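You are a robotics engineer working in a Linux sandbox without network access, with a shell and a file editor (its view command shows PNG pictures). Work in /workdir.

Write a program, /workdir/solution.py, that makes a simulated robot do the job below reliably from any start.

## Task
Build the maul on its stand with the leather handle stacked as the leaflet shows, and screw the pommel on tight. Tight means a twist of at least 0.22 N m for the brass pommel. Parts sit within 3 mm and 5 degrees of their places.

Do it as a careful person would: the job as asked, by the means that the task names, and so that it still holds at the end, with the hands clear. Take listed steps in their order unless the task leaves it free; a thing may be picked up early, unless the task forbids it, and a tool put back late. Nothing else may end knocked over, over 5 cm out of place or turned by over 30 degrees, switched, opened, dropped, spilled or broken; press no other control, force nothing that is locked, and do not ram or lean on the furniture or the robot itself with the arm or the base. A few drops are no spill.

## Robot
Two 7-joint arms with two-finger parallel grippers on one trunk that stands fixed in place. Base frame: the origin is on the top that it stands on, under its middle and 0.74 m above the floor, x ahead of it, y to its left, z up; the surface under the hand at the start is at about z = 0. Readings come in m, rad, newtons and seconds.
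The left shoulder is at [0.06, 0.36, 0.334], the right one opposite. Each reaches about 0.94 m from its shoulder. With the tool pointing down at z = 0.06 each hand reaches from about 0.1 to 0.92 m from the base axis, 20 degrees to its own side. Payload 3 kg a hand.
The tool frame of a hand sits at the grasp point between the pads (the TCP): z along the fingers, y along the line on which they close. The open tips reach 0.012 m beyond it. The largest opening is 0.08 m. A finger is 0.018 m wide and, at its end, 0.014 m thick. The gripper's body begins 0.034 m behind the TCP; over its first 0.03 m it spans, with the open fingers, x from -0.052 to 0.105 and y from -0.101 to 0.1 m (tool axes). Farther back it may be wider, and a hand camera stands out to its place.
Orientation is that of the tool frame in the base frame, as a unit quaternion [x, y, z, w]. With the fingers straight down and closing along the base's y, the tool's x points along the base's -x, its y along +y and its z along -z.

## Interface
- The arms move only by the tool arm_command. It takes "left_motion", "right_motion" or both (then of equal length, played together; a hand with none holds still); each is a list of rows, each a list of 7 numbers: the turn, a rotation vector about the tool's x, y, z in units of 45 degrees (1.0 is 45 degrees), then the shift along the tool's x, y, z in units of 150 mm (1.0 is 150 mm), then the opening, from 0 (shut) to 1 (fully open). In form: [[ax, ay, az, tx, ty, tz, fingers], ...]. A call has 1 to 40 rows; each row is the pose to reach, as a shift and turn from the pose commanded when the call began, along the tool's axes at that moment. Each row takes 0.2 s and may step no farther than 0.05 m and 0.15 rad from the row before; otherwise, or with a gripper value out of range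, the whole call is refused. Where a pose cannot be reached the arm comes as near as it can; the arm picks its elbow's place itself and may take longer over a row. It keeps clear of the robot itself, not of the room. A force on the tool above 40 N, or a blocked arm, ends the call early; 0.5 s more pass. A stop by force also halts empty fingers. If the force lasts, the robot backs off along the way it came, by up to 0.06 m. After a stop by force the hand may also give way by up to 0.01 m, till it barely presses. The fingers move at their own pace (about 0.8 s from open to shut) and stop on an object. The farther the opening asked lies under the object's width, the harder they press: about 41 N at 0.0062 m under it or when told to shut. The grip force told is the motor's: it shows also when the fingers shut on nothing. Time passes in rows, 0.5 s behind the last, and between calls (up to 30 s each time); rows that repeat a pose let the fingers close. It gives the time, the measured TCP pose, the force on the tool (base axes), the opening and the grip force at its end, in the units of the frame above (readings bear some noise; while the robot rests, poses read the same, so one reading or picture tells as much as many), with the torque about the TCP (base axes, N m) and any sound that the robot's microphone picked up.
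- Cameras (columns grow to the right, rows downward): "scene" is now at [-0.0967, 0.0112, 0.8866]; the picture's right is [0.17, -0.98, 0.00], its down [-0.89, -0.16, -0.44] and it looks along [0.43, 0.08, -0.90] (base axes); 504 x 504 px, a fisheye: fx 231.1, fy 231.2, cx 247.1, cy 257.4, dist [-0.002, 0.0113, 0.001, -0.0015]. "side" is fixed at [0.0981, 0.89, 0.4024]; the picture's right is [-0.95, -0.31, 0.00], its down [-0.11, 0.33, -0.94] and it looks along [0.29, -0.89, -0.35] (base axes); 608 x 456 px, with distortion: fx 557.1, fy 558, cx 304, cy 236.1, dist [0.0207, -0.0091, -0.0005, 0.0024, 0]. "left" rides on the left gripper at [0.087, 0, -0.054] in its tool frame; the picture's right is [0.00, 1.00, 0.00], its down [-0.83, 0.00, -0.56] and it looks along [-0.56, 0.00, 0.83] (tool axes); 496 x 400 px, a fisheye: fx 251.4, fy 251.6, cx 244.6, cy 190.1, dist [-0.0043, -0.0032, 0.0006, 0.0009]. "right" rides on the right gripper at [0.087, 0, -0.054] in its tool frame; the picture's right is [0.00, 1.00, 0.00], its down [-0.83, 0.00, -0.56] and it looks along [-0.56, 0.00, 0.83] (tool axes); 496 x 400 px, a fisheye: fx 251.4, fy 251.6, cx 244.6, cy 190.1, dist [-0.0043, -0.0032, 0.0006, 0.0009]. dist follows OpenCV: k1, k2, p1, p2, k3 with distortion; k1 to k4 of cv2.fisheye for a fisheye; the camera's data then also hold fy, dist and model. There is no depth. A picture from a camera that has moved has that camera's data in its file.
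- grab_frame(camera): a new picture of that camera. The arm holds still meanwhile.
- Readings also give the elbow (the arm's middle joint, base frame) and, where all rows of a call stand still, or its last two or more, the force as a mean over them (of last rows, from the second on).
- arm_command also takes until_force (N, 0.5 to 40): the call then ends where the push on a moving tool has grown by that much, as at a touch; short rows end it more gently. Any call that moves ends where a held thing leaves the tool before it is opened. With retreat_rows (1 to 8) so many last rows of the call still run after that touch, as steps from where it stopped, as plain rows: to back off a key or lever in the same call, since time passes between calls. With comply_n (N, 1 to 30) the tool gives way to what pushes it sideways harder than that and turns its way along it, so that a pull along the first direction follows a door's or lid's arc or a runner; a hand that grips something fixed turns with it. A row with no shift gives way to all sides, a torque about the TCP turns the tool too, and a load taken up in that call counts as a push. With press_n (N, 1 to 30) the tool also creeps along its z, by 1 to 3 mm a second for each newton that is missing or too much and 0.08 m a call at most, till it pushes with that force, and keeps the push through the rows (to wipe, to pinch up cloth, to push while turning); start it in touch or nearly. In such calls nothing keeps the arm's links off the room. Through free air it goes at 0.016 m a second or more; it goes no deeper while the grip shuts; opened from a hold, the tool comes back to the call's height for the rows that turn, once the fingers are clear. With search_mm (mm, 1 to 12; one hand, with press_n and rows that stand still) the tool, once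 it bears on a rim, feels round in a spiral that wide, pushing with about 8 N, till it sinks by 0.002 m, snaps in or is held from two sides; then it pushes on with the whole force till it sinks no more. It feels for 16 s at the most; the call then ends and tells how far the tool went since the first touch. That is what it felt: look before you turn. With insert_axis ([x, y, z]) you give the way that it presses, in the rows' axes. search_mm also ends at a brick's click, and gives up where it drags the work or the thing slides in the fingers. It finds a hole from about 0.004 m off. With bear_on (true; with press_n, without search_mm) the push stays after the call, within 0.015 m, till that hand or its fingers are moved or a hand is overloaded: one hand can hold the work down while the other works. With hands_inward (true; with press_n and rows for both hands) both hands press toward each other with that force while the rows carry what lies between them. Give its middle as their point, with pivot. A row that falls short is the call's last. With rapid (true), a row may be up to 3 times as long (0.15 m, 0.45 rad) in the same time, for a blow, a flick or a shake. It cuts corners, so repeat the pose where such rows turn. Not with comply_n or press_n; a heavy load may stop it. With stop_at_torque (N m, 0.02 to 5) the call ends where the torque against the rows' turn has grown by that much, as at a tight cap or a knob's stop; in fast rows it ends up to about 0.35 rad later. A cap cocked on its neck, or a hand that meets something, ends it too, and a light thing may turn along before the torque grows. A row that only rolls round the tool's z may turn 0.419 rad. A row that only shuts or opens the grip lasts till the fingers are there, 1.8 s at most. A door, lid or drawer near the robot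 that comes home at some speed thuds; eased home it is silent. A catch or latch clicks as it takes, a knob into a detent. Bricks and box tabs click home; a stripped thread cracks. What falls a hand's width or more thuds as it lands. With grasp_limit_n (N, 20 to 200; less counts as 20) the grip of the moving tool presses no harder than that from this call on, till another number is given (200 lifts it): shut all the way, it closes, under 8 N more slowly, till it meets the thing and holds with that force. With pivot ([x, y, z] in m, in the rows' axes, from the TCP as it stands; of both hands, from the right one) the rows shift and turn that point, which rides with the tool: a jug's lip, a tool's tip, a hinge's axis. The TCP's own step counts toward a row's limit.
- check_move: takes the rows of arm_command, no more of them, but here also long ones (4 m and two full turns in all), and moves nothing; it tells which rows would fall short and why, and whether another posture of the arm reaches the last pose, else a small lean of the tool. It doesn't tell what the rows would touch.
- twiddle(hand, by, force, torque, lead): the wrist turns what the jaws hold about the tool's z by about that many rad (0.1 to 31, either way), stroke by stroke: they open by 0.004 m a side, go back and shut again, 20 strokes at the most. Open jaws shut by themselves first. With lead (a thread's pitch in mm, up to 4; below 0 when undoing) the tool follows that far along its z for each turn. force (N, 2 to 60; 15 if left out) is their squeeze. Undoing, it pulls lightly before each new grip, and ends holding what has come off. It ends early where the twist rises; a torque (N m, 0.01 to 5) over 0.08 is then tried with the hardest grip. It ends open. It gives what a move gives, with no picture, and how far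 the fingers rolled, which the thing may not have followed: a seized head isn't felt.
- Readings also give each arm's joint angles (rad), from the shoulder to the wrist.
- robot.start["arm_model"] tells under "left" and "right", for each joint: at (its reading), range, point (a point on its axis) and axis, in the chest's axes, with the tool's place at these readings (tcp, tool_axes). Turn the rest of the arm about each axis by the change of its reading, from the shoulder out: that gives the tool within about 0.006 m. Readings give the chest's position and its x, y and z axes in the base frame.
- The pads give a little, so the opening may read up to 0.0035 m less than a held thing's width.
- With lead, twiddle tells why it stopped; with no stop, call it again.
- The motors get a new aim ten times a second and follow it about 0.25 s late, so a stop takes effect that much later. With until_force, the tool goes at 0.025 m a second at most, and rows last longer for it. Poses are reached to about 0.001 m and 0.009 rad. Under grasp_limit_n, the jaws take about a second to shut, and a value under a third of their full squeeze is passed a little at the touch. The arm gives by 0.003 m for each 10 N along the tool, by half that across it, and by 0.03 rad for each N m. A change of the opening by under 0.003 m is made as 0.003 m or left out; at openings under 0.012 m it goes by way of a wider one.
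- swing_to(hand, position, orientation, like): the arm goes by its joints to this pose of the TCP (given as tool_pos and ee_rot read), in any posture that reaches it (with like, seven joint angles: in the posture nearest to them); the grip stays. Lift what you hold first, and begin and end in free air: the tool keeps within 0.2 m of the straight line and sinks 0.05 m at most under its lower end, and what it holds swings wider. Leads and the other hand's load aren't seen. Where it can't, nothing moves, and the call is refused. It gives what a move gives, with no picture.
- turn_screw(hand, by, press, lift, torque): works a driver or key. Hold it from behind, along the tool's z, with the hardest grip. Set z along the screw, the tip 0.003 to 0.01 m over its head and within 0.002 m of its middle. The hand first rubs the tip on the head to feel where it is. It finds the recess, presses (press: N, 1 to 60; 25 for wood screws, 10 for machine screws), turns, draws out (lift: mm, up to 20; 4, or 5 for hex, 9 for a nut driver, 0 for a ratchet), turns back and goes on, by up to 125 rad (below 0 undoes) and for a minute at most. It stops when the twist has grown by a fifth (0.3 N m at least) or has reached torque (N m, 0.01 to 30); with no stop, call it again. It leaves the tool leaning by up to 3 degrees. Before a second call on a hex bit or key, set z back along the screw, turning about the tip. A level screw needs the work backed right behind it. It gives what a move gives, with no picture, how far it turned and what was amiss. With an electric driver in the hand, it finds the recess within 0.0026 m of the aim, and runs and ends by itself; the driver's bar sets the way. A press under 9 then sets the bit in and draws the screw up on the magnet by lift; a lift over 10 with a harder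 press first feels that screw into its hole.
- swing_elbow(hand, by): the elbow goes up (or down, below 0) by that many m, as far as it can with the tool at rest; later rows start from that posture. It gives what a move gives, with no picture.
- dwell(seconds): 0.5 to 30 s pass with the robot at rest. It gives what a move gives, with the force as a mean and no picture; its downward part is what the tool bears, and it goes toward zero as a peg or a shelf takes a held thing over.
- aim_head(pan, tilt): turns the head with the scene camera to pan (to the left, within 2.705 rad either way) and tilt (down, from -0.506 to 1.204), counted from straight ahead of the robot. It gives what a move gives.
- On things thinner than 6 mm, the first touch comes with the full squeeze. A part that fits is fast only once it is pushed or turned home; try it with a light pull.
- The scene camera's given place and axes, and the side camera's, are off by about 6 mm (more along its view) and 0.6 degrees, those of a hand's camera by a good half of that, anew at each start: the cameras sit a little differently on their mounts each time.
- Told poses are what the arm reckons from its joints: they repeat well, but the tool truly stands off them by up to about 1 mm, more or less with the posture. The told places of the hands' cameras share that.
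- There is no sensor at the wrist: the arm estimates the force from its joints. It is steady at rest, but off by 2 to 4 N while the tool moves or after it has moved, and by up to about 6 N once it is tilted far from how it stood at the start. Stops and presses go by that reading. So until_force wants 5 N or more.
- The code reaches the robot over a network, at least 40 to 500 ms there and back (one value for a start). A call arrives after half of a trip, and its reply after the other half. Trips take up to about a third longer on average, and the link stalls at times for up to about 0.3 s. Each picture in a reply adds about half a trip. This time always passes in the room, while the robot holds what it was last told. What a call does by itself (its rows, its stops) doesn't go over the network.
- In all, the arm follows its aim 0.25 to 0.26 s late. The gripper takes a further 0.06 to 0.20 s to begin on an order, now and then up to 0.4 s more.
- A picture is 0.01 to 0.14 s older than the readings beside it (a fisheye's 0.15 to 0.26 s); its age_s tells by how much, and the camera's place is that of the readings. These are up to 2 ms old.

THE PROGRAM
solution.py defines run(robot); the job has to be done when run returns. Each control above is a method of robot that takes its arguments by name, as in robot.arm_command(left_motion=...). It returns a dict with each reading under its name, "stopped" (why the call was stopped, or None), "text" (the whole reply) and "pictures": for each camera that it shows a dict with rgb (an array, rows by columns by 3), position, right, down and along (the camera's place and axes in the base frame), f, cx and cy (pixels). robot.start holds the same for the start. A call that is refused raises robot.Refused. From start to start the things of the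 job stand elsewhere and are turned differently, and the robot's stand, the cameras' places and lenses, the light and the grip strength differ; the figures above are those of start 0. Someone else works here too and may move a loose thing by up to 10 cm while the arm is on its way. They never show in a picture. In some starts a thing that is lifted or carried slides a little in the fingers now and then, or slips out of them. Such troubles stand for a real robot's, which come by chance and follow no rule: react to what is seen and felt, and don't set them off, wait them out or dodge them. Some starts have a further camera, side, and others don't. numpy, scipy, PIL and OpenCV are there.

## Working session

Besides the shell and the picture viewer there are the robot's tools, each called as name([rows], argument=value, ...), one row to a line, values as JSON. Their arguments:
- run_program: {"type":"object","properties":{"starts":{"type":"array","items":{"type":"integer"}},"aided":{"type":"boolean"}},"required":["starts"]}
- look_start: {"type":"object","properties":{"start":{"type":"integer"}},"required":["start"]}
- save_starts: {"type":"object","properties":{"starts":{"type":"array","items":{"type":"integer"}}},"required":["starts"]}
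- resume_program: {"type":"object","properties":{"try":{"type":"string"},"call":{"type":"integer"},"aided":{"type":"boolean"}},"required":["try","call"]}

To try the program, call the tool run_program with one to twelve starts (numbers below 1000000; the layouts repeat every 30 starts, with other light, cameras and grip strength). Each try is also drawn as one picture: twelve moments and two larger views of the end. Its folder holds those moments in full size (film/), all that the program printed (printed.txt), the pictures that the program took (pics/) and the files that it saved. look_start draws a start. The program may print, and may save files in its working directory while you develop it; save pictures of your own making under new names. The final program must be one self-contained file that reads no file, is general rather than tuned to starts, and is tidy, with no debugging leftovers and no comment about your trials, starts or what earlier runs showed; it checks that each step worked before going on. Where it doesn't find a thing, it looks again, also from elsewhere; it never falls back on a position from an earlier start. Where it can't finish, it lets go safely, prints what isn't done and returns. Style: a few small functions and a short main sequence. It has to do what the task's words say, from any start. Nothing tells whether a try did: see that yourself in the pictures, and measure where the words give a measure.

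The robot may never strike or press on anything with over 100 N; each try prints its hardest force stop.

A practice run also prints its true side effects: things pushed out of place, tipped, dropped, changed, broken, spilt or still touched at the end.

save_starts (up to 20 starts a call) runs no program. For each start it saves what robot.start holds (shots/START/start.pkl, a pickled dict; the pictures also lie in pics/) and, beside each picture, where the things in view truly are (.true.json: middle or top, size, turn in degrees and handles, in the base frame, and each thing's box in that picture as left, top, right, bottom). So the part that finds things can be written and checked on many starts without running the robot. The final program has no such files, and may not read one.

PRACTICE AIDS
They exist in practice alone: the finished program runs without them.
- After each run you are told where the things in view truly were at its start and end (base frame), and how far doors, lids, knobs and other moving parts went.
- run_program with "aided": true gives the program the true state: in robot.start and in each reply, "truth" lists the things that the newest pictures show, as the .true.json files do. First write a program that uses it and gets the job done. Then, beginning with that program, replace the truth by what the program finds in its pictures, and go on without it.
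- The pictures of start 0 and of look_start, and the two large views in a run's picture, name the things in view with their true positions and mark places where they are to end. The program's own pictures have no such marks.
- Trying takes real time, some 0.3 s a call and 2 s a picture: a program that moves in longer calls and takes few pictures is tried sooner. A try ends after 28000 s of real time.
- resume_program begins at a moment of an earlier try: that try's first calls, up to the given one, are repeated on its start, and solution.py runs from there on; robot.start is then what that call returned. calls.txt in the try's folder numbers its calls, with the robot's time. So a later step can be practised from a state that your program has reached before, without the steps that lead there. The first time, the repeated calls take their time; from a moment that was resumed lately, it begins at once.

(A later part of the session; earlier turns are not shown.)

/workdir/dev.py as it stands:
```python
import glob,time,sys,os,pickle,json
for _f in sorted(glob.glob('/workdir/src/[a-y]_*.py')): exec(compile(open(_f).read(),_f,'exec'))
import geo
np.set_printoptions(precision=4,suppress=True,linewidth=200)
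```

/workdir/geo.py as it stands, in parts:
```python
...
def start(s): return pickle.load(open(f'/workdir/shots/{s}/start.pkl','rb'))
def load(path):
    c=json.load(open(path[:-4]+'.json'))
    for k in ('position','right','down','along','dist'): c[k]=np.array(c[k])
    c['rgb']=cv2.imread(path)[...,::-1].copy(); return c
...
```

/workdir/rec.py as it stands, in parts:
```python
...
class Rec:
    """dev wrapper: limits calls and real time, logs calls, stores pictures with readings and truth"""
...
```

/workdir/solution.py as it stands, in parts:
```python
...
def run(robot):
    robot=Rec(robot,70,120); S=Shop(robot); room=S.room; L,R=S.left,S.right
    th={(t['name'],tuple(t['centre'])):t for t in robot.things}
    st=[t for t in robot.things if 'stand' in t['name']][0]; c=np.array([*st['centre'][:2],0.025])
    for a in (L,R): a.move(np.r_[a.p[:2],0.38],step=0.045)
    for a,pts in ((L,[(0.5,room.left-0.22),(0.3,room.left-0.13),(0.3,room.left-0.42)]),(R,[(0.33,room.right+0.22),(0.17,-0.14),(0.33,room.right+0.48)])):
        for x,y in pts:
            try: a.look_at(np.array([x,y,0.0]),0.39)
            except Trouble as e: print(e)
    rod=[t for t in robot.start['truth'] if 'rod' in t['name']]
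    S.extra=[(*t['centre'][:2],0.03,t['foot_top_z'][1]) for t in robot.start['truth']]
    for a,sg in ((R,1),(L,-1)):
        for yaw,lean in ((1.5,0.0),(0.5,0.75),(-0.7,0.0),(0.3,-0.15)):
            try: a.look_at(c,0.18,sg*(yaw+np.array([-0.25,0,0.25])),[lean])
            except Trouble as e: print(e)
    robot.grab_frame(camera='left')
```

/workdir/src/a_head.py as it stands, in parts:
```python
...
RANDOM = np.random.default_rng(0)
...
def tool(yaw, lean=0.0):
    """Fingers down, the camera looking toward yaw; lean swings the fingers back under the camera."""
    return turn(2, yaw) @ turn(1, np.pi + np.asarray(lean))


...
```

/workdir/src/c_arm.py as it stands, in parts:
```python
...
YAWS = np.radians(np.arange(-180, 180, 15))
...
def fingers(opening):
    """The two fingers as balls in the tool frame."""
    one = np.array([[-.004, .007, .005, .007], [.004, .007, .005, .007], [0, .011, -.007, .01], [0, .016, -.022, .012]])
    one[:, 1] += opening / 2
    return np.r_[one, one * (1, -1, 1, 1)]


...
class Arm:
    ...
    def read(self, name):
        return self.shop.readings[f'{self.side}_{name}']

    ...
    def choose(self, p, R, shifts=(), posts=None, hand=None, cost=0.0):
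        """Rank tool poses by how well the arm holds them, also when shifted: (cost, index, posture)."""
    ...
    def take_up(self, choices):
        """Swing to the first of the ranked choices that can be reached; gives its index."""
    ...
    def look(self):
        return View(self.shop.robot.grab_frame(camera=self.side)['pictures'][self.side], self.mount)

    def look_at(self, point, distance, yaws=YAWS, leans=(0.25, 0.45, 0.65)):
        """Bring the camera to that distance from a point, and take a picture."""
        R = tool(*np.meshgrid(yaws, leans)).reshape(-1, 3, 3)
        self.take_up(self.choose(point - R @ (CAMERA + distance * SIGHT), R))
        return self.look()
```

run_program(starts=[0,16,3], aided=true)

```text
start 0: the program ran to its end; ended at 43 s after 34 calls; force stops 0; side effects: none; picture: runs/010_start0/film.png
truly, at the start (base frame, m): maul stand middle [0.351, 0.009, 0.013], turned -153.0 degrees; maul rod middle [0.348, 0.41, 0.113], turned 13.0 degrees; maul head middle [0.396, 0.223, 0.044], turned 44.0 degrees; brass bolster middle [0.42, 0.302, 0.015], turned -80.0 degrees; black leather disc middle [0.161, -0.158, 0.006], turned 16.0 degrees; turquoise leather spacer middle [0.251, 0.349, 0.02], turned -91.0 degrees; tan leather disc middle [0.407, -0.202, 0.015], turned -15.0 degrees; natural leather disc middle [0.25, 0.209, 0.015], turned -91.0 degrees; red leather spacer middle [0.26, -0.18, 0.02], turned -90.0 degrees; tan leather disc middle [0.421, 0.403, 0.015], turned 78.0 degrees; red leather spacer middle [0.33, -0.39, 0.02], turned -90.0 degrees; natural leather disc middle [0.369, -0.15, 0.015], turned 174.0 degrees; tan leather disc middle [0.165, -0.251, 0.006], turned 180.0 degrees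; turquoise leather spacer middle [0.33, -0.32, 0.02], turned -90.0 degrees; black leather disc middle [0.273, 0.414, 0.015], turned -57.0 degrees; steel washer middle [0.26, -0.25, 0.019], turned -90.0 degrees
truly, at the end (base frame, m): maul stand middle [0.351, 0.009, 0.013], turned -153.0 degrees; maul rod middle [0.348, 0.41, 0.113], turned 13.0 degrees; maul head middle [0.396, 0.223, 0.044], turned 44.0 degrees; brass bolster middle [0.42, 0.302, 0.015], turned -80.0 degrees; black leather disc middle [0.161, -0.158, 0.006], turned 16.0 degrees; turquoise leather spacer middle [0.251, 0.349, 0.02], turned -91.0 degrees; tan leather disc middle [0.407, -0.202, 0.015], turned -15.0 degrees; natural leather disc middle [0.25, 0.209, 0.015], turned -91.0 degrees; red leather spacer middle [0.26, -0.18, 0.02], turned -90.0 degrees; tan leather disc middle [0.421, 0.403, 0.015], turned 78.0 degrees; red leather spacer middle [0.33, -0.39, 0.02], turned -90.0 degrees; natural leather disc middle [0.369, -0.15, 0.015], turned 174.0 degrees; tan leather disc middle [0.165, -0.251, 0.006], turned 180.0 degrees; turquoise leather spacer middle [0.33, -0.32, 0.02], turned -90.0 degrees; black leather disc middle [0.273, 0.414, 0.015], turned -57.0 degrees; steel washer middle [0.26, -0.25, 0.019], turned -90.0 degrees

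start 16: the program ran to its end; ended at 38 s after 34 calls; force stops 0; side effects: none; picture: runs/010_start16/film.png
truly, at the start (base frame, m): maul stand middle [0.341, 0.091, 0.013], turned -82.0 degrees; maul rod middle [0.325, 0.711, -0.015], turned 163.0 degrees; maul head middle [0.407, 0.359, 0.044], turned 73.0 degrees; brass bolster middle [0.399, 0.504, 0.015], turned -85.0 degrees; black leather disc middle [0.091, -0.139, 0.006], turned -20.0 degrees; turquoise leather spacer middle [0.258, 0.421, 0.02], turned -90.0 degrees; tan leather disc middle [0.401, -0.162, 0.015], turned 21.0 degrees; natural leather disc middle [0.41, 0.282, 0.015], turned 147.0 degrees; red leather spacer middle [0.26, -0.13, 0.02], turned -90.0 degrees; tan leather disc middle [0.206, 0.497, 0.011], turned -76.0 degrees; red leather spacer middle [0.33, -0.34, 0.02], turned -90.0 degrees; natural leather disc middle [0.301, -0.388, 0.012], turned 101.0 degrees; tan leather disc middle [0.117, -0.222, 0.006], turned 30.0 degrees; turquoise leather spacer middle [0.33, -0.27, 0.02], turned -90.0 degrees; black leather disc middle [0.258, 0.351, 0.015], turned -90.0 degrees; steel washer middle [0.26, -0.2, 0.019], turned -90.0 degrees
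truly, at the end (base frame, m): maul stand middle [0.341, 0.091, 0.013], turned -82.0 degrees; maul rod middle [0.325, 0.711, -0.015], turned 163.0 degrees; maul head middle [0.407, 0.359, 0.044], turned 73.0 degrees; brass bolster middle [0.399, 0.504, 0.015], turned -85.0 degrees; black leather disc middle [0.091, -0.139, 0.006], turned -20.0 degrees; turquoise leather spacer middle [0.258, 0.421, 0.02], turned -90.0 degrees; tan leather disc middle [0.401, -0.162, 0.015], turned 21.0 degrees; natural leather disc middle [0.41, 0.282, 0.015], turned 147.0 degrees; red leather spacer middle [0.26, -0.13, 0.02], turned -90.0 degrees; tan leather disc middle [0.206, 0.497, 0.011], turned -76.0 degrees; red leather spacer middle [0.33, -0.34, 0.02], turned -90.0 degrees; natural leather disc middle [0.301, -0.388, 0.012], turned 101.0 degrees; tan leather disc middle [0.117, -0.222, 0.006], turned 30.0 degrees; turquoise leather spacer middle [0.33, -0.27, 0.02], turned -90.0 degrees; black leather disc middle [0.258, 0.351, 0.015], turned -90.0 degrees; steel washer middle [0.26, -0.2, 0.019], turned -90.0 degrees

start 3: the program ran to its end; ended at 49 s after 34 calls; force stops 0; side effects: none; picture: runs/010_start3/film.png
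truly, at the start (base frame, m): maul stand middle [0.297, -0.068, 0.013], turned 85.0 degrees; maul rod middle [0.581, 0.258, 0.014], turned 177.0 degrees; maul head middle [0.373, 0.165, 0.044], turned -2.0 degrees; brass bolster middle [0.353, 0.414, 0.015], turned 64.0 degrees; black leather disc middle [0.149, -0.199, 0.006], turned -14.0 degrees; turquoise leather spacer middle [0.26, 0.31, 0.02], turned -90.0 degrees; tan leather disc middle [0.439, -0.328, 0.015], turned -175.0 degrees; natural leather disc middle [0.254, 0.414, 0.015], turned -7.0 degrees; red leather spacer middle [0.26, -0.23, 0.02], turned -90.0 degrees; tan leather disc middle [0.439, 0.327, 0.015], turned -69.0 degrees; red leather spacer middle [0.33, -0.44, 0.02], turned -90.0 degrees; natural leather disc middle [0.412, -0.251, 0.015], turned -141.0 degrees; tan leather disc middle [0.235, -0.37, 0.015], turned -61.0 degrees; turquoise leather spacer middle [0.33, -0.37, 0.02], turned -90.0 degrees; black leather disc middle [0.279, 0.359, 0.015], turned 3.0 degrees; steel washer middle [0.26, -0.3, 0.019], turned -90.0 degrees
truly, at the end (base frame, m): maul stand middle [0.297, -0.068, 0.013], turned 85.0 degrees; maul rod middle [0.581, 0.258, 0.014], turned 177.0 degrees; maul head middle [0.373, 0.165, 0.044], turned -2.0 degrees; brass bolster middle [0.353, 0.414, 0.015], turned 64.0 degrees; black leather disc middle [0.149, -0.199, 0.006], turned -14.0 degrees; turquoise leather spacer middle [0.26, 0.31, 0.02], turned -90.0 degrees; tan leather disc middle [0.439, -0.328, 0.015], turned -175.0 degrees; natural leather disc middle [0.254, 0.414, 0.015], turned -7.0 degrees; red leather spacer middle [0.26, -0.23, 0.02], turned -90.0 degrees; tan leather disc middle [0.439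, 0.327, 0.015], turned -69.0 degrees; red leather spacer middle [0.33, -0.44, 0.02], turned -90.0 degrees; natural leather disc middle [0.412, -0.251, 0.015], turned -141.0 degrees; tan leather disc middle [0.235, -0.37, 0.015], turned -61.0 degrees; turquoise leather spacer middle [0.33, -0.37, 0.02], turned -90.0 degrees; black leather disc middle [0.279, 0.359, 0.015], turned 3.0 degrees; steel washer middle [0.26, -0.3, 0.019], turned -90.0 degrees
```

```bash
cd /workdir; cut -c1-170 runs/010_start3/log.txt | grep -v PIC; cat runs/010_*/printed.txt; cat > mont.py <<'E'
import cv2,glob,numpy as np,sys,pickle
# mont.py rundirs(comma) cols scale [slice | idx list | tag substring]
f=[]
for r in sys.argv[1].split(','): f+=sorted(glob.glob(f'/workdir/runs/*{r}/rec/*.pkl'))
cols=int(sys.argv[2]); k=float(sys.argv[3])
if len(sys.argv)>4:
    a=sys.argv[4]
    if ':' in a: f=f[slice(*[int(x) if x else None for x in a.split(':')])]
    elif a[0].isdigit(): f=[x for x in f if int(x.split('/')[-1][:-4]) in map(int,a.split(','))]
    else: f=[x for x in f if a in pickle.load(open(x,'rb'))['tag']]
ims=[]
for x in f:
    d=pickle.load(open(x,'rb')); i=d['pic']['rgb'][...,::-1]
    if d['side'] in('left','right'): i=i[::-1,::-1]
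    i=cv2.resize(i,(int(496*k),int(400*k)),interpolation=cv2.INTER_CUBIC if k>1 else cv2.INTER_AREA)
    cv2.putText(i,x.split('/')[-3][9:]+'/'+x.split('/')[-1][:-4]+d['side'][0]+' '+d['tag'][5:40],(4,14),0,0.45,(0,255,255),1); ims.append(i)
while len(ims)%cols: ims.append(ims[0]*0)
cv2.imwrite('/workdir/v/m.png',np.vstack([np.hstack(ims[i:i+cols]) for i in range(0,len(ims),cols)]))
E
python3 mont.py 010_start16,010_start3 6 0.66
```

```text
1 t=1.7 real 1 arm_command left move [0.5626, 0.1049, 0.3802] w 0.0802 F [-0.1, 0.1, 0.6]  
2 t=3.2 real 2 arm_command right move [0.5904, -0.3168, 0.3802] w 0.0802 F [-0.5, 0.0, 0.1]  
3 t=4.9 real 2 swing_to right swing<take_up<look_at [0.4305, -0.3239, 0.4198] w 0.0802 F [-0.1, 0.2, -1.6]  
4 t=6.6 real 3 swing_to left swing<take_up<look_at [0.4994, 0.3506, 0.3098] w 0.0802 F [-1.6, -1.3, -0.4]  
6 t=8.8 real 4 swing_to left swing<take_up<look_at [0.3586, 0.4562, 0.3033] w 0.0802 F [-1.1, -1.3, 2.0]  
8 t=12.0 real 6 swing_to left swing<take_up<look_at [0.361, 0.1511, 0.303] w 0.0802 F [0.2, -0.6, 0.5]  
10 t=15.2 real 8 swing_to left swing<take_up<look_at [0.4304, 0.3242, 0.4203] w 0.0802 F [-0.1, -0.5, 1.8]  
11 t=16.7 real 8 swing_to right swing<take_up<look_at [0.3906, -0.4134, 0.303] w 0.0802 F [1.0, 1.0, -1.4]  
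13 t=19.3 real 10 swing_to right swing<take_up<look_at [0.2897, -0.1398, 0.2848] w 0.0802 F [1.2, 1.5, -1.5]  
15 t=21.3 real 11 swing_to right swing<take_up<look_at [0.3912, -0.1542, 0.3032] w 0.0802 F [-0.5, 2.7, -1.7]  
17 t=24.3 real 13 swing_to right swing<take_up<look_at [0.3006, -0.0574, 0.134] w 0.0802 F [1.6, 2.6, 0.5]  
19 t=27.2 real 15 swing_to right swing<take_up<look_at [0.3771, -0.0472, 0.097] w 0.0802 F [-0.1, 1.9, -2.3]  
21 t=30.1 real 17 swing_to right swing<take_up<look_at [0.3075, -0.073, 0.1344] w 0.0802 F [-0.3, 1.1, 0.5]  
23 t=32.5 real 18 swing_to right swing<take_up<look_at [0.2916, -0.0681, 0.1347] w 0.0802 F [-1.4, 1.6, -0.2]  
25 t=36.0 real 20 swing_to right swing<take_up<look_at [0.4304, -0.3242, 0.4205] w 0.0802 F [0.3, 3.1, -1.4]  
26 t=38.7 real 22 swing_to left swing<take_up<look_at [0.3001, -0.0788, 0.1342] w 0.0802 F [-0.1, -1.3, 1.7]  
28 t=41.6 real 23 swing_to left swing<take_up<look_at [0.3776, -0.0885, 0.0969] w 0.0802 F [-1.6, -1.2, -0.5]  
30 t=44.8 real 25 swing_to left swing<take_up<look_at [0.3074, -0.0632, 0.1338] w 0.0802 F [0.1, -0.3, -0.4]  
32 t=47.3 real 27 swing_to left swing<take_up<look_at [0.292, -0.0666, 0.1343] w 0.0802 F [-0.2, -0.7, -0.5]  
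```

View /workdir/v/m.png

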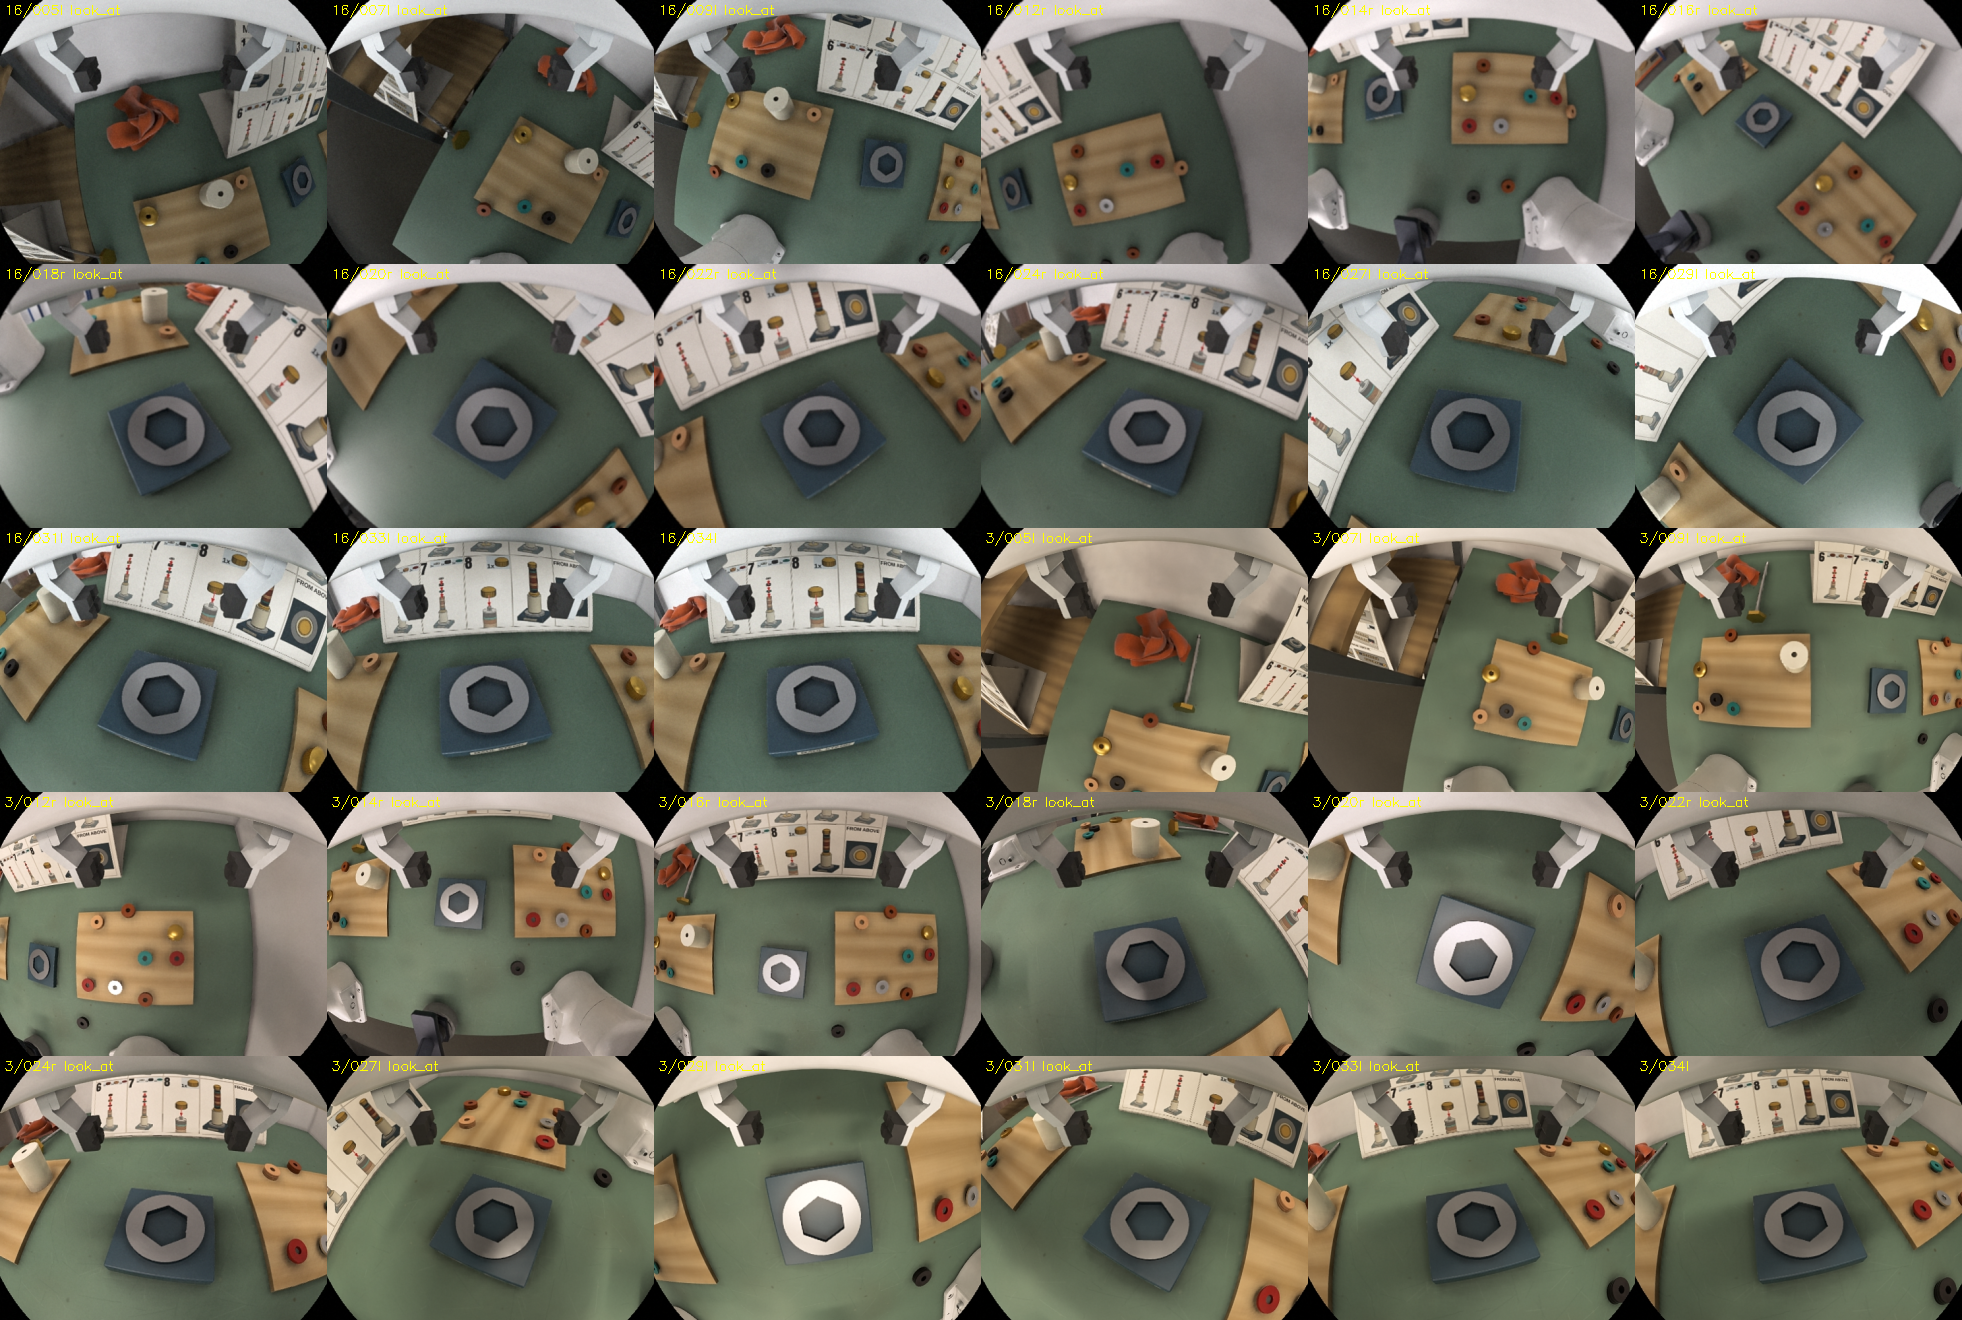

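```bash
cd /workdir
python3 - <<'E'
s=open('solution.py').read()
s=s.replace("    robot.grab_frame(camera='left')\n","""    T=robot.start['truth']
    def pregrasp(t):
        Y,Ln=[v.ravel() for v in np.meshgrid(YAWS,np.radians([0,15,30,42]))]; Rs=tool(Y,Ln)
        p=np.array([*t['centre'][:2],max(t['foot_top_z'][1],0.015)+0.05])+np.r_[RANDOM.normal(0,0.002,2),0]
        ch=[(a.choose(np.tile(p,(len(Rs),1)),Rs,hand=fingers(0.08),cost=1.5*Ln**2),a) for a in (L,R)]
        c,a=min([x for x in ch if x[0]],key=lambda x:x[0][0][0]); a.take_up(c); a.look()
    def rodview(t,d):
        L.look_at(np.array(t['centre'])*[1,1,0]+[0,0,0.01]-np.array([0,0.05*(t['centre'][1]>0.6),0]),d,leans=(-0.1,0.1,0.3,0.5))
    S.extra=[(*t['centre'][:2],0.035,t['foot_top_z'][1]) for t in T]
    parts=[t for t in T if t['name'] not in('maul stand','maul rod')]
    k=int(abs(L.robot0)*1e4)%5 if hasattr(L,'robot0') else int(robot.start['left_tool_pos'][0]*1e4)%4
    todo=[t for i,t in enumerate(parts) if t['tilt'] or i%4==k]
    for t in T:
        if t['name']=='maul rod':
            for d in (0.3,0.22) if t['tilt'] else (0.36,):
                try: rodview(t,d)
                except Trouble as e: print(e)
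    for t in sorted(todo,key=lambda t:-t['centre'][1]):
        try: pregrasp(t)
        except (Trouble,ValueError) as e: print(t['name'],t['centre'],e)
""").replace("Rec(robot,70,120)","Rec(robot,110,200)")
open('solution.py','w').write(s)
E
```

```text
(no output)
```

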